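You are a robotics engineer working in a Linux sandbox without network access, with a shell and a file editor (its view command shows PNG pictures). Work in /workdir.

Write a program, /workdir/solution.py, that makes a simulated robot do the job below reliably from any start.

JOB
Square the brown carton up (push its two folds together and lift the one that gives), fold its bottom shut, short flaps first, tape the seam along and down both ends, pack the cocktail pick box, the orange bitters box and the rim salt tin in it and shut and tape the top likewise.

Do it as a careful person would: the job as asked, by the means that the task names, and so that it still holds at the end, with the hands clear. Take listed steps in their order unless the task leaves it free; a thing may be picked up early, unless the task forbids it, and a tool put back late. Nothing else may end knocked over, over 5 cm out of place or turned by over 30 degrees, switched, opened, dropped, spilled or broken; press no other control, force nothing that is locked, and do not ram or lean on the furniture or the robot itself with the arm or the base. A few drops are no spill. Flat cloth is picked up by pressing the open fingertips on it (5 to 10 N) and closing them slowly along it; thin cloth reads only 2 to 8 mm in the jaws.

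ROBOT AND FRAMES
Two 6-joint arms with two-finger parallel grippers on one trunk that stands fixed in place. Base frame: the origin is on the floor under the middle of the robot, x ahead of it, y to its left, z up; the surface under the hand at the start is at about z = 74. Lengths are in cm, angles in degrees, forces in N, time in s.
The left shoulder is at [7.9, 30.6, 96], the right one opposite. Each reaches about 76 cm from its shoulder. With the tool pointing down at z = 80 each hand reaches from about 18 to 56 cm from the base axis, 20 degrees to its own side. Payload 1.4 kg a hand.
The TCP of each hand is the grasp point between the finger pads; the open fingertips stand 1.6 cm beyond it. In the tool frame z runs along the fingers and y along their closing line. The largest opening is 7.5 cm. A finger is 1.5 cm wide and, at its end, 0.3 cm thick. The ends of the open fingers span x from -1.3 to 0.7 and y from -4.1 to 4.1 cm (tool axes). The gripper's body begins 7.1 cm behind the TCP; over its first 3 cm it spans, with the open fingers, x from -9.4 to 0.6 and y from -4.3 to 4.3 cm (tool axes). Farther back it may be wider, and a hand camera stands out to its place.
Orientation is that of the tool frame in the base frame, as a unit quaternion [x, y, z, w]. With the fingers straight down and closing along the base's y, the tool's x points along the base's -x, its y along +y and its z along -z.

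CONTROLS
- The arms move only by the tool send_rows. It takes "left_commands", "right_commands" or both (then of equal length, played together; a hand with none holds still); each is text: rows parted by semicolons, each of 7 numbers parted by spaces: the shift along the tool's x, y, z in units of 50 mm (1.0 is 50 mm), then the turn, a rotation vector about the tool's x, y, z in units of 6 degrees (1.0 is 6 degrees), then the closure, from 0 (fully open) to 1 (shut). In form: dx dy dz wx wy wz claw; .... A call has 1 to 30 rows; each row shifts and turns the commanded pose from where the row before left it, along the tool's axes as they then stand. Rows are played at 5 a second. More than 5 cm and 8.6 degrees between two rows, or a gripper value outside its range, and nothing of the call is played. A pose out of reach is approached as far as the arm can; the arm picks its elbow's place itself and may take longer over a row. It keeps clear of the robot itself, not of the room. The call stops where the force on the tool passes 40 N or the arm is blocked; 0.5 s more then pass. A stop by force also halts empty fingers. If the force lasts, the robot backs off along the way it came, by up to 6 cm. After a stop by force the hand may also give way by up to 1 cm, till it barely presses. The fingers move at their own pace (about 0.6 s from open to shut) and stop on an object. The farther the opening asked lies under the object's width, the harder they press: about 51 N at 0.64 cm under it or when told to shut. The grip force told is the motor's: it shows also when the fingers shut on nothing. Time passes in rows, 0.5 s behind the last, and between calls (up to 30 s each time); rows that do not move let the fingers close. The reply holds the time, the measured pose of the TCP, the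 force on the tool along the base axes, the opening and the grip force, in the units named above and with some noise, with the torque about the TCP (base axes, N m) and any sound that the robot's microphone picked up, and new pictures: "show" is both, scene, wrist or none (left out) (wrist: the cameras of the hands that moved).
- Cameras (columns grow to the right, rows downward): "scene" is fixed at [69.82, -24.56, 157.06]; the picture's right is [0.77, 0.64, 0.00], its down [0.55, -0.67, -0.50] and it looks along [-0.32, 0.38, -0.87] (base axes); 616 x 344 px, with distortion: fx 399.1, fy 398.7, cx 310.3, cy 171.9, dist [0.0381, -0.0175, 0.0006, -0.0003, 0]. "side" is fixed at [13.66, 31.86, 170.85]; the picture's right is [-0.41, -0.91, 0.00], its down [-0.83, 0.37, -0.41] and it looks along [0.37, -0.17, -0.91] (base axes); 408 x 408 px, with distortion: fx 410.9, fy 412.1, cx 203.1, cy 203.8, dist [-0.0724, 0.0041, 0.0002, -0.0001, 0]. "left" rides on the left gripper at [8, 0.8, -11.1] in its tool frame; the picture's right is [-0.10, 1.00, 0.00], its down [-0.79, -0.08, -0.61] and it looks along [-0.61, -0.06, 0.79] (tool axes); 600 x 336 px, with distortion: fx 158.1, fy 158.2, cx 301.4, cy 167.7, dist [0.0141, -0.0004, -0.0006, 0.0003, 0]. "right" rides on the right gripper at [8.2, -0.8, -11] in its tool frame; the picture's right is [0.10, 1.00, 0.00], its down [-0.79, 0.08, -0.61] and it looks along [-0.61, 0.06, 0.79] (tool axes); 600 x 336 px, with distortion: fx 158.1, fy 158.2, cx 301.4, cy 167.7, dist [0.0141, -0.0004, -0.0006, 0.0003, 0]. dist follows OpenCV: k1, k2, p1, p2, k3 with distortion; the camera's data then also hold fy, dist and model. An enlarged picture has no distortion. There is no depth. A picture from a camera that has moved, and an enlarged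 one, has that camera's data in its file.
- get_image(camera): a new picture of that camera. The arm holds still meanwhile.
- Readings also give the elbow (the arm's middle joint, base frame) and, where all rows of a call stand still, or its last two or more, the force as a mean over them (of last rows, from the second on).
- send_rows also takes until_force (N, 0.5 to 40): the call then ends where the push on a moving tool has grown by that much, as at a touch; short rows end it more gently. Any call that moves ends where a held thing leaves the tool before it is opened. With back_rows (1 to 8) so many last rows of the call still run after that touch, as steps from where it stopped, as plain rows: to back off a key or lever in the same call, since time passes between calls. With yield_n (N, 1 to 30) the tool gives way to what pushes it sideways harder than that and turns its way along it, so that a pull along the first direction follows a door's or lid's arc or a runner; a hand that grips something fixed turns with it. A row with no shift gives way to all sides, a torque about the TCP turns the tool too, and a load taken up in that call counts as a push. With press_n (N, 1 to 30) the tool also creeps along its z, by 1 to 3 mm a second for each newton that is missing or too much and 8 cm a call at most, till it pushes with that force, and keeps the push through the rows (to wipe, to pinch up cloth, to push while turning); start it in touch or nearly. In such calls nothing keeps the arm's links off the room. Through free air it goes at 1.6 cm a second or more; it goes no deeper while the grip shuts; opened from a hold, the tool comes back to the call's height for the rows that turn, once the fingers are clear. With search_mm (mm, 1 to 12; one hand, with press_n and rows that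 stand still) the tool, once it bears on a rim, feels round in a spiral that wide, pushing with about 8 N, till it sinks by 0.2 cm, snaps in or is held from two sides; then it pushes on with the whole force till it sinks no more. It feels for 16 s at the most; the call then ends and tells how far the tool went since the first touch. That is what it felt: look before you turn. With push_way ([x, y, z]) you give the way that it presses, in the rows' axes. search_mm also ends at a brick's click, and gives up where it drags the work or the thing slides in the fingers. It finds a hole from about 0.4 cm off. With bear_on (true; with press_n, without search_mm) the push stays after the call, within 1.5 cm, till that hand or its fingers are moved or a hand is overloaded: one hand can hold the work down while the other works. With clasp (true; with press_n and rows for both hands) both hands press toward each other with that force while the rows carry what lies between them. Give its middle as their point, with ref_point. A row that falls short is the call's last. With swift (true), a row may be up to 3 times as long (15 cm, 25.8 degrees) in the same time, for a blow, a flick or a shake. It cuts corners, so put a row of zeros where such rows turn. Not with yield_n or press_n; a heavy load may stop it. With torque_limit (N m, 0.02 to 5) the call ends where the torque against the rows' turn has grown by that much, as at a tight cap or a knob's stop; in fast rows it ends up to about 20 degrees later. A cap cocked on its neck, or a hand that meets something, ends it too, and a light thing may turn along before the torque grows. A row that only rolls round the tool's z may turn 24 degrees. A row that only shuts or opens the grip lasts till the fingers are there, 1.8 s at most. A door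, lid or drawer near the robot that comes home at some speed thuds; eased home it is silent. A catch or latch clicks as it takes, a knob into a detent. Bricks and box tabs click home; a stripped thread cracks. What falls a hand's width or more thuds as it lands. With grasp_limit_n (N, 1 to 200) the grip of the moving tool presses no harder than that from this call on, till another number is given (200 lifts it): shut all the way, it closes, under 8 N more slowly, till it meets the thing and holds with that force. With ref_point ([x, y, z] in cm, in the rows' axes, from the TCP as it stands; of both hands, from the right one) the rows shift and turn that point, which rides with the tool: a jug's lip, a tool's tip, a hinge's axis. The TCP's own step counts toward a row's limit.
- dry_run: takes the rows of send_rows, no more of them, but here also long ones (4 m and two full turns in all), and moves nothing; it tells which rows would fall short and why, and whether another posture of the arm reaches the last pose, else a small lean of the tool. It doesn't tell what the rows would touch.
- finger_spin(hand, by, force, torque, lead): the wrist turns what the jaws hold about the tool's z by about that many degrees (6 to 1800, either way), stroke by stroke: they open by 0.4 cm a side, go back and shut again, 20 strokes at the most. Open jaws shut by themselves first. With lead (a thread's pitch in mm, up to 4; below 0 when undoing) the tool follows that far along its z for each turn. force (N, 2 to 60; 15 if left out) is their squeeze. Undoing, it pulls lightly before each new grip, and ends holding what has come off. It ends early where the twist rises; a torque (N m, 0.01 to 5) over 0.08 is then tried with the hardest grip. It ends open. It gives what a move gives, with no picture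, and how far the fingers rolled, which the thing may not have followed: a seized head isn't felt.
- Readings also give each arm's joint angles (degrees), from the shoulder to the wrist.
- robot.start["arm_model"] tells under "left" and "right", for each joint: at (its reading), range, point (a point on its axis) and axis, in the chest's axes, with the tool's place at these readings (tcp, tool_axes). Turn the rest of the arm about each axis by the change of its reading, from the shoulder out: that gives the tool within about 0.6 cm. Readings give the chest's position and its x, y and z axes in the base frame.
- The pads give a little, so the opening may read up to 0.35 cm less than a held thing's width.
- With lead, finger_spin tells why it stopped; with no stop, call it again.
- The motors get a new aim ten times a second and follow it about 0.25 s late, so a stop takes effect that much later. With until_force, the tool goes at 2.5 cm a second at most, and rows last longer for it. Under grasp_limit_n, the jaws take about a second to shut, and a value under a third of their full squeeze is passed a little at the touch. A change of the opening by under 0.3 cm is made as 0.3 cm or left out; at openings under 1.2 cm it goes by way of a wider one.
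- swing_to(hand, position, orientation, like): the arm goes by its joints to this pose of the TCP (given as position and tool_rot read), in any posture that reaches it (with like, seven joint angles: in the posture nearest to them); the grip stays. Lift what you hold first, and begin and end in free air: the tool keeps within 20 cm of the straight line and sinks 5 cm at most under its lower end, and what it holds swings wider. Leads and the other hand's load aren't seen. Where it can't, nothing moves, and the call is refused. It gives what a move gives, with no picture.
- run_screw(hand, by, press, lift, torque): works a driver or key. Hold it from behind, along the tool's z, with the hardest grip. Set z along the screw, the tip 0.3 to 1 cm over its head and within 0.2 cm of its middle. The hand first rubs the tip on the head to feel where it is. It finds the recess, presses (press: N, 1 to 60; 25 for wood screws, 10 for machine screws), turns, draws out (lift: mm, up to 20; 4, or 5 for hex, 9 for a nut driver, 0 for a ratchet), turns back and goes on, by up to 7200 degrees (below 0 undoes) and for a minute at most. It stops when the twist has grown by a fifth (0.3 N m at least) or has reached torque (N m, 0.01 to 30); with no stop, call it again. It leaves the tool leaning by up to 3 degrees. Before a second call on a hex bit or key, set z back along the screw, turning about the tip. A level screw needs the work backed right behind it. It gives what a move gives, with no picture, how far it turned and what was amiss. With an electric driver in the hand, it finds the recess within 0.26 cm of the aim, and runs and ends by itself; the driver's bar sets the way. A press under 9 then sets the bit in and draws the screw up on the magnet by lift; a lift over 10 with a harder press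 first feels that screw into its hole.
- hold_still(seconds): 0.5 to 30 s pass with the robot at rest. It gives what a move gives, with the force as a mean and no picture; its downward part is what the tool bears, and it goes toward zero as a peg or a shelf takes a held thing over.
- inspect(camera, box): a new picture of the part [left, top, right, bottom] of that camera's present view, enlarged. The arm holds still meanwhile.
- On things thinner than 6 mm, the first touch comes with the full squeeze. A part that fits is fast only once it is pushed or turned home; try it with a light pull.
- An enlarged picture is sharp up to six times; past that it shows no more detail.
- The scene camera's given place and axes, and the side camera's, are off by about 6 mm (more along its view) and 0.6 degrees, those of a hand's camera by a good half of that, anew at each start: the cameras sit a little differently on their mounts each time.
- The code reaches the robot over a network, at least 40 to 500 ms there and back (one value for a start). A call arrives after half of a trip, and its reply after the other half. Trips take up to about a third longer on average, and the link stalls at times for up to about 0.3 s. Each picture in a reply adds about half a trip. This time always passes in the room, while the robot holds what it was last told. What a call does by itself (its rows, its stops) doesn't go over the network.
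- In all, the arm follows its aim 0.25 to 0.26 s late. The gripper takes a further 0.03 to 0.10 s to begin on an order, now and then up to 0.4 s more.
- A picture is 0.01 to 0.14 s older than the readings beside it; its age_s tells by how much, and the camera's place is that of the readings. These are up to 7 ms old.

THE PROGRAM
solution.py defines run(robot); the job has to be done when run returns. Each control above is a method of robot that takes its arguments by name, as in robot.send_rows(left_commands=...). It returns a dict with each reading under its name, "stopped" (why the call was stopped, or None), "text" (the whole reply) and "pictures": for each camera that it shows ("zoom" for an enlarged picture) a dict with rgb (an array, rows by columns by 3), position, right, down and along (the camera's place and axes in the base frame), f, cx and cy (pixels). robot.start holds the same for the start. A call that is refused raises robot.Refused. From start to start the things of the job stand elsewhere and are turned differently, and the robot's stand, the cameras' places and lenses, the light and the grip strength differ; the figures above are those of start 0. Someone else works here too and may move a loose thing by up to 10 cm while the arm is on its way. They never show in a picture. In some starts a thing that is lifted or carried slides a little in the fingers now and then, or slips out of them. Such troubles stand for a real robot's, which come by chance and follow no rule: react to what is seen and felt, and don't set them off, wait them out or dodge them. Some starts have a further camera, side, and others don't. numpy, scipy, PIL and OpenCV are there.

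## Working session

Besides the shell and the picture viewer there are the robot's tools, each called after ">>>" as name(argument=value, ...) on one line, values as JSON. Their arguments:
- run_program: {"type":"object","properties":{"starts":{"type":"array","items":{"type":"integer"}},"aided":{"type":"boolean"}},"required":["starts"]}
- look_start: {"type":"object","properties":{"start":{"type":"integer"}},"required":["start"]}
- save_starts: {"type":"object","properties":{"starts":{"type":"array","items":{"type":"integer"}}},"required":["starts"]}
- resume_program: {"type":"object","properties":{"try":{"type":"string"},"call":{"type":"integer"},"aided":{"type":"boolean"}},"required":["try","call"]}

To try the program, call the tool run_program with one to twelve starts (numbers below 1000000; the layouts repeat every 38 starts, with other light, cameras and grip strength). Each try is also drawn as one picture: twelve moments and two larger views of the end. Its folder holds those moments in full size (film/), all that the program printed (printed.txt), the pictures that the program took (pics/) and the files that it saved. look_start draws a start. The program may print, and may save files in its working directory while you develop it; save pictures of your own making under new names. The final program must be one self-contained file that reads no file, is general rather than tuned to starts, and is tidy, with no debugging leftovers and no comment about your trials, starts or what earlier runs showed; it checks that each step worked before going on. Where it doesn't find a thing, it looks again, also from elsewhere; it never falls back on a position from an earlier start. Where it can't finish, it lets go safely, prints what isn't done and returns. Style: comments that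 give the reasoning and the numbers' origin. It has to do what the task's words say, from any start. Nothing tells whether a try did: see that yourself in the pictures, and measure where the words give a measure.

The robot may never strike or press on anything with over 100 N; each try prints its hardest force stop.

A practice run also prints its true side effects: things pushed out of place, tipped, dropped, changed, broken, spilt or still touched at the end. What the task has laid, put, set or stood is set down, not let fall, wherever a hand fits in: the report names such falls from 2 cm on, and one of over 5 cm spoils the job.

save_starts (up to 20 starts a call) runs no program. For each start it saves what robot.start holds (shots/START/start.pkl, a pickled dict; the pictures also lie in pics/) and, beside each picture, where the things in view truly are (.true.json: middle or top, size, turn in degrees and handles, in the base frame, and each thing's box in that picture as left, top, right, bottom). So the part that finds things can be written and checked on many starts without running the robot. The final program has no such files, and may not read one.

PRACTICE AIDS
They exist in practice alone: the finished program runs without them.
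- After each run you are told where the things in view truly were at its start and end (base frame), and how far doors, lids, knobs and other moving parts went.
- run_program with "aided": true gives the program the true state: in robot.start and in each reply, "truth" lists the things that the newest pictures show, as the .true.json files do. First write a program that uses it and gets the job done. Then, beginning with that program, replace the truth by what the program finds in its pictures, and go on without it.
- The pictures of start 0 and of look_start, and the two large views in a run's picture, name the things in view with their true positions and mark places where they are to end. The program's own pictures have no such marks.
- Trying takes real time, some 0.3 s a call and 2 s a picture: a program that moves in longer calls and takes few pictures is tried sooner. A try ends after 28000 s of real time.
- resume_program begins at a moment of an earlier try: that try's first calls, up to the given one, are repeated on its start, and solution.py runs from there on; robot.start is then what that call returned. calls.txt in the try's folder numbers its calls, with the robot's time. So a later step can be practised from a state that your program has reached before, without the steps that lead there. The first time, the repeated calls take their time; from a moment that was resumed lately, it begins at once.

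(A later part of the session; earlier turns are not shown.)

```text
truly, at the end (base frame, cm): brown carton middle [48.3, 18.6, 79.2], turned -25.0 degrees; brown carton left top flap middle [39.2, 14.5, 83.9], turned to 90.0 degrees (shut 90.0, open 0.0); brown carton left wall middle [35.7, 15.9, 79.2], turned to 87.4 degrees (shut 90.0, open 0.0); brown carton front top flap middle [46.7, 15.1, 84.3], turned to 90.3 degrees (shut 90.0, open 0.0); brown carton back top flap middle [44.1, 7.8, 84.3], turned to 90.2 degrees (shut 90.0, open 0.0); brown carton back wall middle [42.5, 4.3, 79.2], turned to 92.6 degrees (shut 90.0, open 0.0); brown carton right top flap middle [51.6, 8.5, 83.9], turned to 90.1 degrees (shut 90.0, open 0.0); brown carton right wall middle [55.1, 7.0, 79.2], turned to 87.4 degrees (shut 90.0, open 0.0)
truly, parts that move: brown carton back bottom flap turns from 90 (shut) to 0 (open) degrees: 0 at the start, 0 to 90.4 on the way, 90 at the end; brown carton front bottom flap turns from 90 (shut) to 0 (open) degrees: 0 at the start, 0 to 90.4 on the way, 90 at the end; brown carton back wall turns from 90 (shut) to 0 (open) degrees: 178 at the start, 45 to 178 on the way, 92.6 at the end; brown carton left bottom flap turns from 90 (shut) to 0 (open) degrees: 0 at the start, 0 to 153.6 on the way, 89.7 at the end; brown carton left wall turns from 90 (shut) to 0 (open) degrees: 2 at the start, 2 to 135 on the way, 87.4 at the end; brown carton back top flap turns from 90 (shut) to 0 (open) degrees: 0 at the start, -3.7 to 90.3 on the way, 90.2 at the end; brown carton front top flap turns from 90 (shut) to 0 (open) degrees: 0 at the start, -0.1 to 90.8 on the way, 90.3 at the end; brown carton left top flap turns from 90 (shut) to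 0 (open) degrees: 0 at the start, 0 to 117.6 on the way, 90 at the end

start 237: the program ran to its end; ended at 2561 s after 1340 calls; force stops 0; side effects: none; picture: runs/092_start237/film.png
truly, at the start (base frame, cm): cocktail pick box middle [48.6, -1.2, 76.0], turned 33.0 degrees; brown carton inside top [23.6, -13.0, 81.8], turned -139.0 degrees; orange bitters box middle [43.7, 6.4, 76.9], turned 33.0 degrees; rim salt tin middle [53.7, -9.0, 76.8], turned 33.0 degrees; brown carton left bottom flap middle [23.1, -8.0, 74.8], turned to 0.0 degrees (shut 90.0, open 0.0); brown carton front top flap middle [32.4, -23.0, 74.2], turned to 0.0 degrees (shut 90.0, open 0.0); brown carton left top flap middle [34.4, -20.7, 74.8], turned to 0.0 degrees (shut 90.0, open 0.0); brown carton back top flap middle [21.2, -32.9, 75.1], turned to 0.0 degrees (shut 90.0, open 0.0); brown carton front bottom flap middle [20.6, -9.7, 74.2], turned to 0.0 degrees (shut 90.0, open 0.0); brown carton left wall middle [28.8, -14.3, 74.8], turned to 2.0 degrees (shut 90.0, open 0.0); brown carton back wall middle [15.3, -26.3, 75.1], turned to 178.0 degrees (shut 90.0, open 0.0); carton leaflet middle [50.1, -49.7, 87.3], turned -142.0 degrees; gift board middle [48.9, -1.6, 74.4], turned 33.0 degrees; brown carton back bottom flap middle [9.4, -19.6, 75.1], turned to 0.0 degrees (shut 90.0, open 0.0)
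truly, at the end (base frame, cm): brown carton middle [39.5, -25.5, 74.2], turned -134.0 degrees; cocktail pick box middle [48.8, -1.0, 76.0], turned 34.0 degrees; brown carton inside top [36.2, -22.4, 81.9], turned -134.0 degrees; orange bitters box middle [43.8, 6.5, 76.9], turned 34.0 degrees; rim salt tin middle [53.9, -8.8, 76.8], turned 34.0 degrees; brown carton back wall middle [29.1, -36.3, 75.1], turned to 178.0 degrees (shut 90.0, open 0.0); brown carton back bottom flap middle [22.7, -30.2, 75.1], turned to 0.2 degrees (shut 90.0, open 0.0); brown carton back top flap middle [35.5, -42.5, 75.1], turned to -0.7 degrees (shut 90.0, open 0.0); brown carton front bottom flap middle [33.0, -19.3, 74.2], turned to -0.0 degrees (shut 90.0, open 0.0); brown carton left wall middle [41.5, -23.3, 74.8], turned to 2.0 degrees (shut 90.0, open 0.0); brown carton left bottom flap middle [35.4, -17.4, 74.8], turned to 0.4 degrees (shut 90.0, open 0.0); brown carton front top flap middle [45.9, -31.6, 74.2], turned to 0.2 degrees (shut 90.0, open 0.0); brown carton left top flap middle [47.7, -29.2, 74.8], turned to 0.1 degrees (shut 90.0, open 0.0); carton leaflet middle [50.8, -50.2, 87.3], turned -140.0 degrees
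truly, parts that move: brown carton left bottom flap turns from 90 (shut) to 0 (open) degrees: 0 at the start, -0.9 to 0.5 on the way, 0.4 at the end; brown carton front top flap turns from 90 (shut) to 0 (open) degrees: 0 at the start, 0 to 0.2 on the way, 0.2 at the end; brown carton left top flap turns from 90 (shut) to 0 (open) degrees: 0 at the start, 0 to 0.1 on the way, 0.1 at the end; brown carton back top flap turns from 90 (shut) to 0 (open) degrees: 0 at the start, -1.3 to 0.4 on the way, -0.7 at the end; brown carton front bottom flap turns from 90 (shut) to 0 (open) degrees: 0 at the start, -0.1 to 0.9 on the way, -0 at the end; brown carton left wall turns from 90 (shut) to 0 (open) degrees: 2 at the start, 2 to 2.7 on the way, 2 at the end; brown carton back wall turns from 90 (shut) to 0 (open) degrees: 178 at the start, 177.3 to 178 on the way, 178 at the end; brown carton back bottom flap turns from 90 (shut) to 0 (open) degrees: 0 at the start, 0 to 0.4 on the way, 0.2 at the end

start 263: the program ran to its end; ended at 4024 s after 2268 calls; force stops 0; side effects: gift board was pushed out of place; picture: runs/092_start263/film.png
truly, at the start (base frame, cm): cocktail pick box middle [44.6, 3.4, 76.0], turned 16.0 degrees; brown carton inside top [22.5, -15.4, 81.8], turned -125.0 degrees; orange bitters box middle [42.1, 12.1, 76.9], turned 16.0 degrees; rim salt tin middle [47.2, -5.5, 76.8], turned 16.0 degrees; brown carton left bottom flap middle [21.0, -10.6, 74.8], turned to 0.0 degrees (shut 90.0, open 0.0); brown carton left wall middle [27.9, -15.5, 74.8], turned to 2.0 degrees (shut 90.0, open 0.0); brown carton front bottom flap middle [18.9, -12.8, 74.2], turned to 0.0 degrees (shut 90.0, open 0.0); gift board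 middle [44.8, 3.0, 74.4], turned 16.0 degrees; brown carton left top flap middle [34.8, -20.4, 74.8], turned to 0.0 degrees (shut 90.0, open 0.0); brown carton front top flap middle [33.4, -23.1, 74.2], turned to 0.0 degrees (shut 90.0, open 0.0); brown carton back top flap middle [24.8, -35.3, 75.1], turned to 0.0 degrees (shut 90.0, open 0.0); brown carton back wall middle [17.5, -30.2, 75.1], turned to 178.0 degrees (shut 90.0, open 0.0); brown carton right top flap middle [22.7, -37.6, 74.4], turned to -0.0 degrees (shut 90.0, open 0.0); brown carton back bottom flap middle [10.3, -25.1, 75.1], turned to 0.0 degrees (shut 90.0, open 0.0); carton leaflet middle [52.1, -49.1, 87.3], turned -140.0 degrees
truly, at the end (base frame, cm): brown carton middle [31.6, -15.9, 74.2], turned -95.0 degrees; cocktail pick box middle [50.6, 8.3, 76.0], turned 27.0 degrees; brown carton inside top [27.2, -15.5, 81.8], turned -95.0 degrees; orange bitters box middle [46.7, 15.9, 76.9], turned 28.0 degrees; rim salt tin middle [55.1, -0.5, 76.8], turned 27.0 degrees; brown carton back wall middle [30.2, -30.8, 76.2], turned to 173.6 degrees (shut 90.0, open 0.0); brown carton back bottom flap middle [21.3, -29.9, 76.2], turned to 0.4 degrees (shut 90.0, open 0.0); brown carton back top flap middle [39.0, -31.6, 76.3], turned to -0.4 degrees (shut 90.0, open 0.0); brown carton right wall middle [29.9, -33.8, 75.0], turned to 6.4 degrees (shut 90.0, open 0.0); brown carton left wall middle [31.9, -12.9, 75.4], turned to 6.4 degrees (shut 90.0, open 0.0); brown carton right bottom flap middle [21.4, -33.0, 75.0], turned to 0.0 degrees (shut 90.0, open 0.0); brown carton left bottom flap middle [23.4, -12.1, 75.4], turned to 0.2 degrees (shut 90.0, open 0.0); brown carton front bottom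 flap middle [22.8, -15.1, 74.2], turned to 0.0 degrees (shut 90.0, open 0.0); brown carton right top flap middle [38.4, -34.6, 75.0], turned to 0.5 degrees (shut 90.0, open 0.0); brown carton left top flap middle [40.3, -13.7, 75.4], turned to -0.2 degrees (shut 90.0, open 0.0); brown carton front top flap middle [40.4, -16.8, 74.2], turned to 0.5 degrees (shut 90.0, open 0.0)
truly, parts that move: brown carton left bottom flap turns from 90 (shut) to 0 (open) degrees: 0 at the start, -5.2 to 0.5 on the way, 0.2 at the end; brown carton left wall turns from 90 (shut) to 0 (open) degrees: 2 at the start, 2 to 19.8 on the way, 6.4 at the end; brown carton front bottom flap turns from 90 (shut) to 0 (open) degrees: 0 at the start, -0.1 to 6.8 on the way, 0 at the end; brown carton left top flap turns from 90 (shut) to 0 (open) degrees: 0 at the start, -1.1 to 0.3 on the way, -0.2 at the end; brown carton front top flap turns from 90 (shut) to 0 (open) degrees: 0 at the start, 0 to 1 on the way, 0.5 at the end; brown carton back top flap turns from 90 (shut) to 0 (open) degrees: 0 at the start, -1.8 to 0 on the way, -0.4 at the end; brown carton back wall turns from 90 (shut) to 0 (open) degrees: 178 at the start, 160.2 to 178 on the way, 173.6 at the end; brown carton right top flap turns from 90 (shut) to 0 (open) degrees: -0 at the start, -0.1 to 0.8 on the way, 0.5 at the end
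```

```bash
cd /workdir/dev; for f in ../runs/092_*/log.txt; do echo -n "${f:17:3}: "; grep -hE "MISHAP|BLOCKED|UNHELD|\[(False|True)|DONE|GAVE|^[0-9]+ (True|False)|tape ratio" $f | sed 's/np.//g; s/_//g; s/|C.*//; s/\] \[.*/]/; s/\(True\|False\) \[.*/\1/; s/[0-9]* tape ratio \(....\).*/\1/; s/True/T/g' | cut -c1-70 | head -20 | tr '\n' ';' | cut -c1-420; echo; done; ./A 092_start237 60 330 130 | grep -vE "follow [2-6]" | head -42
```

```text
228: 281 [T, False];1.00;320 [T, False];1.01;358 [T, False];1.01;374 MISHAP Trouble('the tape does not stick') tapeseam:2540;419 [T, False];1.01;457 [T, T];470 T;1.77;1.84;1.74;2.19;768 [T, T];780 T;1.80;1.74;1.90;

229: 244 MISHAP Blocked('stopped in row 8 (right hand): the held thing left;319 [T, T];330 T;1.91;1.79;2.18;1.59;627 MISHAP Blocked('stopped in row 7 (right hand): the held thing left;664 [T, T];675 T;2.00;2.03;2.05;1.64;711 DONE 2054s;

230: 312 [T, T];323 T;2.11;1.99;2.40;1.98;459 MISHAP Blocked('stopped in row 7 (left hand): the held thing left ;502 MISHAP Blocked('stopped in row 6 (left hand): the held thing left ;748 [T, T];759 T;2.05;0.99;801 [T, T];812 T;2.10;2.12;2.08;2.00;851 DONE 2336s;

232: 294 [T, T];305 T;1.96;1.81;2.14;1.41;400 MISHAP Blocked('stopped in row 6 (left hand): the held thing left ;634 [T, T];645 T;1.96;1.88;2.05;1.61;682 DONE 1922s;

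233: 311 [T, T];322 T;1.97;2.07;1.88;1.88;603 [T, T];614 T;2.04;2.07;1.94;1.76;653 DONE 1999s;

237: 600 MISHAP Trouble('the carton does not open') squareup:1878;682 MISHAP Trouble('the hands cannot get at the carton to square it up;1088 MISHAP Trouble('the hands cannot get at the carton to square it u;1170 MISHAP Trouble('the hands cannot get at the carton to square it u;1252 MISHAP Trouble('the hands cannot get at the carton to square it u;1334 MISHAP Trouble('the hands cannot get at the carton to square it u;1334

240: 263 MISHAP Trouble('there is no room for taping') layout:2524 < tapese;269 MISHAP Trouble('there is no room for taping') layout:2524 < tapese;348 [T, T];361 T;1.95;1.75;2.22;1.63;679 [T, T];690 T;1.92;2.05;2.04;1.49;730 DONE 3486s;

244: 372 [T, T];384 T;1.76;1.88;2.16;1.76;541 MISHAP Blocked('stopped in row 13 (left hand): the held thing left;564 MISHAP Blocked('stopped in row 4 (left hand): the held thing left ;754 [T, T];765 T;1.84;1.88;1.85;1.64;802 DONE 2335s;

255: 309 [T, T];320 T;1.95;1.86;2.35;1.74;617 [False, False];1.04;696 MISHAP Blocked('stopped in row 7 (right hand): the held thing left;738 [T, T];749 T;2.04;1.95;2.16;1.78;790 DONE 2123s;

257: 282 [T, T];295 T;1.95;2.02;2.14;1.67;618 [T, T];631 T;2.00;2.02;1.99;1.66;670 DONE 2119s;

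258: 295 [T, T];306 T;1.68;1.91;1.81;2.22;641 [T, T];652 T;1.95;1.82;2.04;1.67;691 DONE 1882s;

263: 455 BLOCKED row 17 (row 17: the arm would meet the robot's body; short;464 MISHAP Trouble('the carton does not open') squareup:1878;643 BLOCKED row 17 (row 17: the arm would meet the robot's body; short;865 BLOCKED row 14 (row 14: the arm would meet the robot's body; short;873 MISHAP Trouble('the carton does not open') squareup:1878;963 BLOCKED row 17 (row 17: the arm would meet the robot's body; short;1121 BLOCKED r

64 cocktail pick box 0.64
64 rim salt tin 0.57
64 orange bitters box 0.63
64 tape gun 0.75
64 == s1 square the carton up 113s cpu 12
64 slide -1.7902476 0.42 [21.7 -21.4 81.8] [35. -30.3 81.8] 8.800000000000011
64 slide it 0.52
84 look [8.7 1.3] [-0.7 -0.] 3.11 1.0 |C 38.6 -24.7 74.2 y -133.0 t 0 W 2 b 0 - 0 0 t 0 - 0 0
84 slide 0.14473979 0.35 [34.4 -30.3 81.8] [35. -30.6 81.8] 1.0
84 slide it 1.00
104 look [8.8 8.3] [0.8 -0.9] 3.07 1.0 |C 40.1 -26.0 74.2 y -134.0 t 0 W 2 b 0 - 0 0 t 0 - 0 -1
104 slide -1 0.48 [35.7 -31.6 81.8] [35. -30.4 81.8] 3.4000000000000057
104 slide it 1.00
123 look [8.6 8.1] [0.6 -0.9] 3.23 0.9 |C 39.8 -25.7 74.2 y -133.0 t 0 W 2 b 0 - 0 0 t 0 - 0 -1
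123 slide -1 0.46 [35.5 -31.3 81.8] [35. -30.1 81.8] 4.0
123 slide it 1.00
142 look [8.8 8.3] [0.4 -0.8] 3.22 0.9 |C 39.6 -25.1 74.2 y -132.0 t 0 W 2 b 0 - 0 0 t 0 - 0 -1
142 square it up 0.34
156 felt left 0.01 [-3.0 4.4 5.4]
156 felt right -0.07 [-1.6 -4.1 12.2]
162 opened 35 0.35 [0. -3.4 0.3 3.3 2.4 0.2 7.2] |C 36.7 -26.7 74.2 y -129.0 t 0 W 2 b 0 - 0 0 t 0 - 0 -1
168 look [4.3 1.4 2.3 1.5 1.8 1.1 1.1 4.3 8.2 4.3 8.2 1.3 2. 2.6 0.6 2.7 2. 1.1 0.7 -0.5 1.5 1. 2.2 2.6 2.1 2.2 0.4 0.7 3.2 2.1 0.
168 slide -0.78064984 0.55 [32.7 -32.8 81.8] [35. -30.7 81.8] 0.0
168 slide it 1.00
187 look [8.5 8.] [0. -1] 3.10 1.0 |C 38.9 -25.8 74.2 y -130.0 t 0 W 2 b 0 - 0 0 t 0 - 0 -1
187 slide 0.45 0.52 [35. -31.7 81.8] [35. -30.4 81.8] 1.5999999999999943
187 square it up 0.45
201 felt left 0.02 [-2.2 3.9 5.0]
201 felt right -0.07 [-2.8 -1.0 10.1]
207 opened 35 0.47 [0.2 -0.9 -0.2 1. 1.8 1.3 -5.8] |C 38.1 -26.4 74.2 y -130.0 t 0 W 2 b 0 - 0 0 t 0 - 0 -1
213 look [7.9 1. 2.2 1.1 2.4 3.3 3.6 7.4] [-0.4 -0.4] 3.37 0.9 |C 38.5 -26.2 74.2 y -130.0 t 0 W 2 b 0 - 0 0 t 0 - 0 -1
213 slide 0.2906774 0.47 [34.5 -32.1 81.8] [35. -30.4 81.8] 0.0
213 slide it 1.00
233 look [8.3 7.8] [0. -0.9] 3.20 1.0 |C 39.0 -25.5 74.2 y -131.0 t 0 W 2 b 0 - 0 0 t 0 - 0 -1
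233 slide 0.22 0.44 [35. -31.3 81.8] [35. -30.4 81.8] 0.0
233 slide it 1.00
252 look [8.6 8.1] [0. -1] 3.26 1.0 |C 39.3 -25.9 74.2 y -134.0 t 0 W 2 b 0 - 0 0 t 0 - 0 -1
252 slide 0.22 0.51 [35. -31.4 81.8] [35. -30.4 81.8] 5.0
252 slide it 1.00
271 look [8.6 8.1] [0.1 -0.7] 3.20 0.9 |C 39.2 -25.4 74.2 y -132.0 t 0 W 2 b 0 - 0 0 t 0 - 0 -1
271 slide 0.35 0.49 [35.1 -31.1 81.8] [35. -30.5 81.8] 1.5999999999999943
271 square it up 0.35
```

```bash
cd /workdir/dev; ./A 092_start263 60 330 130 | grep -vE "follow [2-7]" | head -36
```

```text
66 cocktail pick box 0.82
66 rim salt tin 0.68
66 orange bitters box 0.77
66 tape gun 0.61
66 == s1 square the carton up 128s cpu 13
66 slide -1.7902476 0.20 [22.1 -23.9 81.8] False
66 nudge 1.00
79 board [4.2 1.6 0.] 
79 slide -1.7902476 0.71 [22.1 -23.9 81.8] [30.5 -26. 81.8] 36.80000000000001
79 slide it 0.66
99 look [9.5 -0.5] [-1. -0.7] 2.50 0.4 |C y None t None W 2 b 0 0 0 0 t 0 0 0 0
99 slide -0.0019308726 0.78358203 [29.5 -26.6 81.8] [30.5 -26.3 81.8] 1.1999999999999886
99 slide it 1.00
119 look [8.2 7.8] [-0.8 -0.3] 2.46 0.3 |C 30.2 -19.4 74.2 y -96.0 t 0 W 2 b 0 0 0 0 t 0 0 0 0
119 slide -0.16792488 0.92204237 [29.5 -26.7 81.8] [35. -27. 81.8] -20.0
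119 slide it 1.00
139 look [9.1 1.6] [-0.1 0.1] 2.52 0.3 |C 38.2 -20.5 74.2 y -119.0 t 0 W 2 b 0 0 0 0 t 0 0 0 0
139 square it up 0.74
154 felt left -0.05 [-3.1 2.9 5.2]
154 felt right -0.10 [-3.7 -3.0 12.9]
160 opened 35 0.29 [2.5 -0.8 0.5 -0.4 -0.8 5.1 -4.1] |C 36.7 -21.7 75.3 y -122.0 t 5 W 2 b -1 - 1 -1 t 0 - 0 0
166 look [4.1 -0.5 -0.5 -0.5 0.9 2.5 -0.5 3.5 8.2 3.9 4. 8.1 1.2 -0.5 -0.5 -0.5 -0.5 1.1 0.7 -0.5 -0.5 -0.5 -0.5 -0.5 -0.5 1.1 2.1
166 slide -0.78064984 1 [31.5 -30.2 81.8] [34.5 -27. 81.8] 6.0
166 slide it 1.00
185 look [7.6 7.] [-0.2 -0.9] 3.32 0.5 |C 37.5 -21.3 74.2 y -116.0 t 0 W 2 b -1 1 1 -1 t 0 0 0 -1
185 square it up 1.00
199 felt left -0.06 [-2.3 7.2 8.6]
199 felt right -0.06 [-0.5 0.9 7.1]
205 opened 35 0.37 [0.1 -0.7 0. 0.3 0. 0.1 -10.4] |C 37.0 -21.9 74.2 y -116.0 t 0 W 2 b -1 1 1 -1 t 0 - 0 -1
211 look [6.8 1.4 1. 2. 1.5 2.5 2.2 6.4] [-0.3 -0.5] 3.06 0.3 |C 37.1 -21.8 74.2 y -116.0 t 0 W 2 b -1 1 1 -1 t 0 - 0 -1
211 square it up 0.68476486
224 felt left -0.03 [-3.8 6.8 8.1]
224 felt right -0.08 [-2.4 -1.4 11.8]
230 opened 35 0.40 [0.2 -2.1 0.4 -3.7 1.1 1.1 -5.1] |C 35.8 -23.9 74.2 y -120.0 t 0 W 4 b -1 - 1 0 t 0 0 0 -1
236 look [7.8 1.1 1.5 -0.5 1.5 2.2 2.3 7.3] [-1.9 -1.9] 3.23 0.3 |C 35.6 -24.0 74.2 y -120.0 t 0 W 2 b -1 - 1 0 t 0 - 0 -1
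236 slide -0.78064984 0.81455487 [32. -30.5 81.8] [35.4 -32.2 81.8] -15.399999999999977
```

```bash
cd /workdir; ls; wc -l src/*.py; cat B 2>/dev/null || cat dev/B; ls dev | head -100
```

```text
dev
pics
runs
shots
solution.py
src
start0
view
   130 src/a_geometry.py
   124 src/b_arms.py
   159 src/c_things.py
   224 src/d_seeing.py
    76 src/e_paths.py
   127 src/f_rig.py
   267 src/g_bench.py
   226 src/h_survey.py
   328 src/i_carton.py
   217 src/j_square.py
   165 src/k_fold.py
   246 src/l_handle.py
   257 src/m_tape.py
    91 src/n_pack.py
    42 src/z_job.py
  2679 total
#!/usr/bin/env python3
"""B exp.py [run checkpoint]: src + hook + exp -> solution.py"""
import sys,glob,base64
s=''.join(open(f).read() for f in sorted(glob.glob('/workdir/src/*.py')))+open('/workdir/dev/hook.py').read()
state,call=None,0
if len(sys.argv)>2:
    f=sorted(glob.glob(f'/workdir/runs/{sys.argv[2]}*/cp_{sys.argv[3]}_*.pkl'))[-1];state=base64.b64encode(open(f,'rb').read());call=int(f[:-4].split('_')[-1]);print(f)
s+=f'STATE={state!r}\nCALL={call}\nFROM={(sys.argv[3] if state else None)!r}\n'+open('/workdir/dev/'+sys.argv[1]).read()
compile(s,'s','exec');open('/workdir/solution.py','w').write(s)
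A
B
C
D
F
G
K
L
R
S
U
V
W
X
Y
a.py
b.py
b0.pkl
b1.pkl
b10.pkl
b11.pkl
b12.pkl
b13.pkl
b14.pkl
b15.pkl
b16.pkl
b17.pkl
b18.pkl
b19.pkl
b2.pkl
b20.pkl
b21.pkl
b22.pkl
b23.pkl
b24.pkl
b25.pkl
b26.pkl
b27.pkl
b28.pkl
b29.pkl
b3.pkl
b30.pkl
b31.pkl
b32.pkl
b33.pkl
b34.pkl
b35.pkl
b36.pkl
b37.pkl
b4.pkl
b5.pkl
b6.pkl
b7.pkl
b8.pkl
b9.pkl
build.py
cal0.py
cal1.py
cal2.py
cal3.py
cal4.py
chk.py
col.py
common.py
e1.py
e10.py
e11.py
e12.py
e13.py
e14.py
e14h.txt
e15.py
e16.py
e2.py
e3.py
e4.py
e5.py
e6.py
e7.py
e8.py
e9.py
e_.py
e_tmp.py
ed.py
f0.txt
full.py
hook.py
j1.py
keep.py
kin.py
lay.py
lib.py
one.py
one_tape.py
ov.py
pics.py
rob.py
s1.py
s2.py
src_059
```

```bash
cd /workdir; cat src/a_geometry.py src/b_arms.py src/c_things.py
```

```text
import contextlib
import copy
import functools
import itertools
import re

import cv2
import numpy as np
from scipy.spatial.transform import Rotation

# ---------------------------------------------------------------- geometry
# Poses are 4 x 4 matrices (or stacks of them), in cm and degrees.

EX, EY, EZ = np.eye(3)
TABLE = 74.0
LEFT, RIGHT = HANDS = ("left", "right")
OTHER = {LEFT: RIGHT, RIGHT: LEFT}


def first(items):
    return items[0]


def vec(*a):
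    return np.array(a, float)


def norm(v):
    return np.sqrt(dot(v, v))


def unit(v):
    return np.asarray(v) / (norm(v)[..., None] + 1e-12)


def dot(a, b):
    return np.einsum("...i,...i", a, b)


def sin(d):
    return np.sin(np.radians(d))


def cos(d):
    return np.cos(np.radians(d))


def angle(y, x):
    return np.degrees(np.arctan2(y, x))


def wrap(d):
    return (d + 180) % 360 - 180


def pose(p=(0, 0, 0), r=np.eye(3)):
    t = np.zeros(np.broadcast_shapes(np.shape(p)[:-1], np.shape(r)[:-2]) + (4, 4))
    t[..., :3, :3], t[..., :3, 3], t[..., 3, 3] = r, p, 1
    return t


def shift(x, y, z):
    return pose(np.stack(np.broadcast_arrays(x, y, z), -1))


def spin(axis, degrees):
    i, j = (axis + 1) % 3, (axis + 2) % 3
    t = np.zeros(np.shape(degrees) + (4, 4))
    t[..., axis, axis] = t[..., 3, 3] = 1
    t[..., i, i] = t[..., j, j] = cos(degrees)
    t[..., j, i] = sin(degrees)
    t[..., i, j] = -t[..., j, i]
    return t


def rx(degrees):
    return spin(0, degrees)


def ry(degrees):
    return spin(1, degrees)


def rz(degrees):
    return spin(2, degrees)


def turned(vector):
    return pose(r=Rotation.from_rotvec(vector, degrees=True).as_matrix())


def nudge(x):
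    """The pose for a shift and a rotation vector."""
    return pose(x[:3], cv2.Rodrigues(np.radians(x[3:6]))[0])


def inv(t):
    r = np.swapaxes(t[..., :3, :3], -1, -2)
    return pose(-(r @ t[..., :3, 3:])[..., 0], r)


def at(t, p):
    """Point(s) p of frame(s) t."""
    p = np.asarray(p, float)
    if p.ndim == 1:
        return t[..., :3, :3] @ p + t[..., :3, 3]
    return p @ np.swapaxes(t[..., :3, :3], -1, -2) + t[..., None, :3, 3]


def place(t):
    return t[..., :3, 3]


def heading(t, axis=0):
    return angle(t[..., 1, axis], t[..., 0, axis])


def rotvec(t):
    return Rotation.from_matrix(t[..., :3, :3]).as_rotvec(degrees=True)


def between(a, b, count):
    """count evenly spaced poses after a, the last of them b."""
    s = np.linspace(0, 1, count + 1)[1:, None]
    return pose(s * (place(b) - place(a))) @ a @ turned(s * rotvec(inv(a) @ b))


def choices(*ranges):
    """Every combination of the ranges' values, as one array per range."""
    return [g.ravel() for g in np.meshgrid(*[np.array(r, float) for r in ranges], indexing="ij")]


# ---------------------------------------------------------------- the arms
# Link lengths and ranges are those of robot.start["arm_model"]. The joints are: azimuth,
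# shoulder, elbow, wrist pitch, wrist swing and roll. A posture q holds their true angles.

MOUNT = {LEFT: vec(6, 30, 96), RIGHT: vec(6, -30, 96)}
LOW = vec(-148, -88, 25, -88, -88, -118)
HIGH = vec(148, 118, 175, 88, 88, 118)
LINKS = [(shift(0, 0, 0), 2, 1), (shift(2, 0, 0), 1, 1), (shift(0, 0, 26.4), 1, 1),
         (shift(-6, 0, 24.5), 1, 1), (shift(0, 0, 7.4), 0, -1), (shift(0, 0, 0), 2, 1)]
TOOL = shift(4.4, 0, 16.63)
TIP, WIDE = vec(0, 0, 1.6), 7.5
WEIGHTS = [(1, (0, 0, 13), 12.7), (2, (-6, 0, 12), 9.8), (3, (-3, 0, 5), 7.8), (5, (0, 0, 6), 8.8)]
SOFTNESS = np.degrees(1 / vec(260, 260, 260, 12, 12, 10))  # degrees that a motor gives per N m

# What the motors' readings leave out, as usual value and spread: the joints' zeros, their
# flex per N m, the arm's seat on the trunk and the camera's on the hand.
FAULTS, FAULT_SPREADS = np.array(
    [(0, 1), (0, 1), (0, 1), (0, 3), (0, 2), (0, 5)]
    + [(.03, .001), (.035, .03), (.02, .03), (.45, .25), (.9, .3), (.5, .001)]
    + [(0, .6), (0, .4), (-.35, .3), (0, .5), (-1.2, .5), (0, .001)]
    + [(0, .3)] * 3 + [(0, .35)] * 3).T


class Arm:
    """The kinematics of one arm with its faults; without them, as the robot believes it to be."""

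    def __init__(self, hand, faults=0 * FAULTS):
        self.hand, self.faults = hand, faults
        self.zeros, self.flex, seat, camera = np.split(faults, (6, 12, 18))
        self.base, self.camera_seat = pose(MOUNT[hand]) @ nudge(seat), nudge(camera)

    def links(self, q):
        """The frames of the six links and the tool."""
        t, frames = self.base, []
        for i, (step, axis, sign) in enumerate(LINKS):
            t = t @ step @ spin(axis, sign * q[..., i])
            frames.append(t)
        return frames + [t @ TOOL]

    def tool(self, q):
        return self.links(q)[-1]

    def joints(self, t):
        """Closed-form inverse of tool. Beyond reach, the elbow leaves its range."""
        t = inv(self.base) @ t
        x, z, wrist = t[..., :3, 0], t[..., :3, 2], at(t, -place(TOOL))
        azimuth = angle(wrist[..., 1], wrist[..., 0])
        out = np.stack([cos(azimuth), sin(azimuth), 0 * azimuth], -1)
        pitch = wrap(angle(dot(z, out), z[..., 2]) - 130) + 130
        swing = np.degrees(np.arcsin(np.clip(dot(z, np.cross(EZ, out)), -1, 1)))
        unrolled = cos(pitch)[..., None] * out - sin(pitch)[..., None] * EZ
        roll = angle(dot(np.cross(unrolled, x), z), dot(unrolled, x))
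        r, h = dot(wrist, out) - 2 - 7.4 * sin(pitch), wrist[..., 2] - 7.4 * cos(pitch)
        upper, fore = 26.4, np.hypot(6, 24.5)
        c = (r * r + h * h - upper ** 2 - fore ** 2) / (2 * upper * fore)
        bend = np.degrees(np.arccos(np.clip(c, -1, 1)))
        shoulder = angle(r, h) - angle(fore * sin(bend), upper + fore * cos(bend))
        elbow = bend + angle(6, 24.5)
        return np.stack([azimuth, shoulder, elbow - 200 * np.maximum(c - 1, 0),
                         pitch - shoulder - elbow, swing, roll], -1)

    def leeway(self, q):
        """Degrees to the nearest end of a joint's range."""
        return np.minimum(q - self.zeros - LOW, HIGH + self.zeros - q).min(-1)

    def torques(self, q, loads):
        """The joints' torques for exerting these (link, point on it, force) loads."""
        frames, torque = self.links(q), 0 * q
        axes = np.stack([sign * f[..., :3, axis] for f, (_, axis, sign) in zip(frames, LINKS)], -2)
        pivots = np.stack([place(f) for f in frames[:6]], -2)
        for link, point, force in loads:
            lever = at(frames[link], point)[..., None, :] - pivots
            torque = torque + dot(axes, np.cross(lever, force[..., None, :])) / 100 * (np.arange(6) <= link)
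        return torque

    def misreading(self, q):
        """True angles less read ones, for an empty hand."""
        weights = [(link, point, weight * EZ) for link, point, weight in WEIGHTS]
        return self.zeros - self.flex * self.torques(q, weights)


def beads(a, b, count):
    return list(np.linspace(a, b, count))


# The arm as balls (x, y, z, radius) in the frames of its links, measured from pictures.
ARM_BALLS = [np.array(balls) for balls in (
    [(0, 0, -7, 3.8), (1, 0, -1, 4.8)],
    beads((0, 0, 6, 3.4), (0, 0, 21, 3.4), 5) + [(0, 0, 26.4, 4.8)],
    [(-4.5, 0, 3, 4.6)] + beads((-6, 0, 8, 3.3), (-6, 0, 20, 3.3), 4) + [(-6, 0, 24.5, 4.5)],
    [(-3.5, 0, 3.5, 3.6), (-6.8, 0, 7.4, 3.7)])]
# In the tool's frame: the wrist, the gripper's body with its camera, and one finger from its
# tip to its heel, with y counted from its inner face.
WRIST = [(-4.4, 0, -16.6, 3.6), (-4.4, 0, -12.6, 3.6)]
PALM = ([(x, y, -8.4, 1.9) for x in (-7.8, -4.4, -1) for y in (-2.9, 0, 2.9)]
        + beads((1.5, 0, -11.5, 1), (5.5, 0, -11.5, 1), 3) + [(8.6, 0, -11.8, 1.5)])
FINGER = np.array([(0, .15, 1.2, .45), (-.3, .3, .2, .6), (-.3, .5, -1.2, .85), (-1.7, .5, -1, .8),
                   (-.5, .9, -3, 1.1), (-3.4, 1, -2.6, 1.2), (-.9, 1.4, -5.3, 1.5),
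                   (-4.4, 1.4, -4.6, 1.6), (-6.4, 1.2, -3.9, 1.3), (-8.4, 1.2, -4.5, 1.3)])
PARTS = ARM_BALLS + [WRIST, PALM, FINGER, FINGER * (1, -1, 1, 1)]
PART_OF = np.repeat(range(len(PARTS)), [len(part) for part in PARTS])
RADII, HAND = np.concatenate(PARTS)[:, 3], np.concatenate(PARTS[4:])
NOTHING = np.zeros((0, 4))


def hand_balls(width):
    side = (1. * (PART_OF == 6) - (PART_OF == 7))[PART_OF >= 4]
    return HAND[:, :3] + np.multiply.outer(width, side)[..., None] / 2 * EY


class Body:
    """An arm with its jaws at some width and, as balls in the tool's frame, what it carries."""

    def __init__(self, arm, width=0., cargo=NOTHING):
        self.arm, self.hand, self.cargo = arm, hand_balls(width), cargo[:, :3]
        self.radii = np.concatenate([RADII, cargo[:, 3]])
        self.part = np.concatenate([PART_OF, np.full(len(cargo), 8)])

    def balls(self, q):
        frames = self.arm.links(q)
        return np.concatenate([at(frame, balls[:, :3]) for frame, balls in zip(frames, ARM_BALLS)]
                              + [at(frames[6], self.hand), at(frames[6], self.cargo)], -2)


# ---------------------------------------------------------------- the things
# A model is a list of (shape, pose). Colours are chromaticities as View computes them.

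CARD, TAPE, RED = (.11, .13), (.23, .21), (.48, .02)
ORANGE, BLUE, GREEN, PAINT = (.3, .21), (-.07, -.17), (-.18, .09), (-.03, -.11)


class Shape:
    """A box, or with round_=True an upright cylinder, given by its half sizes."""

    def __init__(self, half, colour=None, round_=False):
        self.half, self.colour, self.round = vec(*half), colour, round_
        if colour is None:
            return
        if round_:
            a = np.arange(0, 360, 15)
            ring = np.stack([cos(a), sin(a), 0 * a], 1) * self.half
        else:
            ring = np.array([(1, 1, 0), (-1, 1, 0), (-1, -1, 0), (1, -1, 0)]) * self.half
        ahead, up = np.roll(ring, -1, 0), EZ * self.half
        sides = unit(np.cross(ahead - ring, EZ))
        samples = []
        for i, (a, b, side) in enumerate(zip(ring, ahead, sides)):
            for start, end, face in ((a + up, b + up, EZ), (a - up, b - up, -EZ),
                                     (a - up, a + up, sides[i - 1])):
                count = round(norm(end - start) / .75)
                samples += [(start + (end - start) * (k + .5) / count, unit(end - start), side, face)
                            for k in range(count)]
        # Points along the edges, the edge's direction there, and the normals of its two faces.
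        self.points, self.ways, self.face_a, self.face_b = np.array(samples).transpose(1, 0, 2)

    def distance(self, p):
        """How far outside it the points are, which are given as three rows."""
        d = np.abs(p) - np.float32(self.half[:, None])
        if self.round:
            d = np.stack([np.sqrt(p[0] ** 2 + p[1] ** 2) - float(self.half[0]), d[2]])
        return np.sqrt((np.maximum(d, 0) ** 2).sum(0)) + np.minimum(d.max(0), 0)

    def hit(self, eye, rays):
        """How far along each ray it is entered (inf if missed)."""
        with np.errstate(divide="ignore", invalid="ignore"):
            a, b = (-self.half - eye) / rays, (self.half - eye) / rays
            enter, leave = np.minimum(a, b), np.maximum(a, b)
            if self.round:
                square = dot(rays[:, :2], rays[:, :2])
                middle = -(rays[:, :2] @ eye[:2]) / square
                chord = np.sqrt(middle ** 2 - (eye[:2] @ eye[:2] - self.half[0] ** 2) / square)
                enter[:, 0], leave[:, 0] = middle - chord, middle + chord
            enter, leave = enter.max(1), leave.min(1)
            return np.where((enter < leave) & (enter > 0), enter, np.inf)


def moved(t, model):
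    return [(shape, t @ local) for shape, local in model]


def gaps(points, model):
    """How far each point is from the model. Beyond 11 cm that does not matter."""
    rows = np.ascontiguousarray(points.reshape(-1, 3).T, np.float32)
    nearest = np.full(rows.shape[1], 99, np.float32)
    for begun in range(0, len(nearest), 8000):
        some, part = rows[:, begun:begun + 8000], nearest[begun:begun + 8000]
        middle, half = (some.max(1) + some.min(1)) / 2, np.ptp(some, 1) / 2
        for shape, t in model:
            t = np.float32(t)
            if (np.abs((middle - place(t)) @ t[:3, :3]) - half @ np.abs(t[:3, :3]) - shape.half).max() < 11:
                np.minimum(part, shape.distance(t[:3, :3].T @ (some - t[:3, 3:])), out=part)
    return nearest.reshape(points.shape[:-1])


# The carton: 21 x 15 inside, card 0.35 thick. Its frame lies in its middle when it is square,
# x across, y along its length and z toward the end that is being shut. The four walls are
# numbered counter-clockwise from the one at -x, so that the even ones are the long ones.
THICK, FLAP = .35, 7.66
HINGE = (5.05, 4.66, 5.05, 4.66)
WALLS = [Shape((THICK / 2, w, h), CARD) for w, h in zip((10.5, 7.5) * 2, HINGE)]
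FLAPS = [Shape((THICK / 2, w, FLAP / 2), CARD) for w in (10.25, 7.2) * 2]
OPEN, SHUT = (0, 0, 0, 0), (90, 90, 90, 90)


def ahead_of_middle(opening):
    """How far wall 0 is shifted along the carton when that is not square."""
    return 7.5 * cos(opening) * EY


def corners(opening):
    """The inner corners, when the fold between walls 0 and 3 has opened by that angle."""
    a, b, across = vec(-7.5, 10.5, 0), vec(-7.5, -10.5, 0), 15 * vec(sin(opening), -cos(opening), 0)
    return np.array([a, b, b + across, a + across]) + ahead_of_middle(opening)


def wall_frame(i, opening=90):
    """In the middle of wall i, with x pointing into the carton."""
    ends = corners(opening)
    along = ends[(i + 1) % 4] - ends[i]
    return pose(ends[i] + along / 2) @ rz(angle(along[0], -along[1])) @ shift(-THICK / 2, 0, 0)


def flap_frame(i, fold, opening=90):
    """In the middle of upper flap i's hinge, with z toward its free edge."""
    return wall_frame(i, opening) @ shift(0, 0, HINGE[i]) @ ry(fold)


def carton_model(opening=90, upper=OPEN, lower=OPEN):
    """Four walls, four upper flaps, four lower flaps."""
    walls = [wall_frame(i, opening) for i in range(4)]
    model = list(zip(WALLS, walls))
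    for sign, folds in ((1, upper), (-1, lower)):
        model += [(FLAPS[i], walls[i] @ pose(sign * HINGE[i] * EZ) @ ry(sign * folds[i]) @ pose(sign * FLAP / 2 * EZ))
                  for i in range(4)]
    return model


LYING = shift(0, 0, 7.5 + THICK) @ ry(-90)  # from the table under wall 0 to the carton's frame

# The tape gun as it lies on its side: x toward its nose, y toward the side of its blade.
ROLLER, ROLLER_RADIUS, HANDLE_Y = vec(14.05, -5.2, 0), 1.2, -1.7
HUB = shift(3.3, .75, 2.45)
GUN = [(Shape((6, 1.05, 1.4), RED), shift(-9.3, HANDLE_Y, 0)), (Shape((3.7, 3.7, .05), RED, True), HUB),
       (Shape((5.5, 5.5, 2.6), round_=True), shift(3.3, .75, -.25)),
       (Shape((ROLLER_RADIUS, ROLLER_RADIUS, 2.7), round_=True), pose(ROLLER)),
       (Shape((4, 1.9, 2.7)), shift(9.7, -2.1, 0) @ rz(-35))]
CARTON, TAPE_GUN, GUN_BOARD, GIFT_BOARD, LEAFLET = "carton", "tape gun", "tape gun board", "gift board", "leaflet"
PICKS, BITTERS, SALT = GOODS = ("cocktail pick box", "orange bitters box", "rim salt tin")
BOARD = .9
MODELS = {
    TAPE_GUN: GUN,
    GUN_BOARD: [(Shape((17, 8, BOARD / 2), CARD), pose())],
    GIFT_BOARD: [(Shape((8, 14, BOARD / 2), CARD), pose())],
    LEAFLET: [(Shape((.5, 22, 14.1)), shift(9.65 + 4.4 * side, 0, 13.2) @ ry(-20 * side)) for side in (-1, 1)],
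    PICKS: [(Shape((6, 2.25, 1.1), BLUE), pose())],
    BITTERS: [(Shape((5.5, 2, 2), ORANGE), pose())],
    SALT: [(Shape((2.9, 2.9, .5), round_=True), shift(0, 0, 1.35)), (Shape((2.72, 2.72, 1.35), GREEN, True), shift(0, 0, -.55)),
           (Shape((2.35, 2.35, .05), GREEN, True), shift(0, 0, 1.85))],
}
BALLS = {
    TAPE_GUN: np.array([(3.3 + 3 * cos(a), .75 + 3 * sin(a), -.2, 2.9) for a in range(0, 360, 45)]
                       + beads((-14, HANDLE_Y, 0, 1.7), (-4, HANDLE_Y, 0, 1.7), 4) + [(9.5, -2, 0, 2.7), (13, -4.3, 0, 2.5)]),
    PICKS: np.array([(x, y, 0, 1.3) for x in np.linspace(-4.8, 4.8, 5) for y in (-1.1, 1.1)]),
    BITTERS: np.array(beads((-3.6, 0, 0, 2.2), (3.6, 0, 0, 2.2), 4)),
    SALT: np.array([(cos(a), sin(a), 0, 2) for a in range(0, 360, 90)]),
}
WIDTHS = {TAPE_GUN: 2.2, PICKS: 4.5, BITTERS: 4, SALT: 5.5}
RESTS = {TAPE_GUN: 2.9, PICKS: 1.1, BITTERS: 2, SALT: 1.9}  # height of a thing's middle over its base
PERIODS = {TAPE_GUN: 360, PICKS: 180, BITTERS: 180, SALT: 20}  # after this turn it is as before
TURNS = {TAPE_GUN: range(0, 360, 10), PICKS: range(0, 180, 12), BITTERS: range(0, 180, 12), SALT: [0]}
# The beam that carries the arms and the mast on it.
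TRUNK = [(Shape((12, 43, 3)), shift(4, 0, 82.4)), (Shape((6, 6, 45), round_=True), shift(-4.5, 0, 130))]
SHOULDER = {hand: [(Shape((5.3, 5.3, 9), round_=True), pose(MOUNT[hand] - EZ))] for hand in HANDS}
TABLE_TOP = [(Shape((150, 150, 10)), shift(0, 0, TABLE - 10))]
CEILING = [(Shape((150, 150, 10)), shift(0, 0, 150))]  # lamps hang above 140 cm
FLAT = moved(LYING, carton_model(2))


def beyond(direction, distance):
    """All that lies farther than the distance in that direction, as a part of a model."""
    return Shape((50, 200, 100)), rz(direction) @ shift(distance + 50, 0, 100)
```

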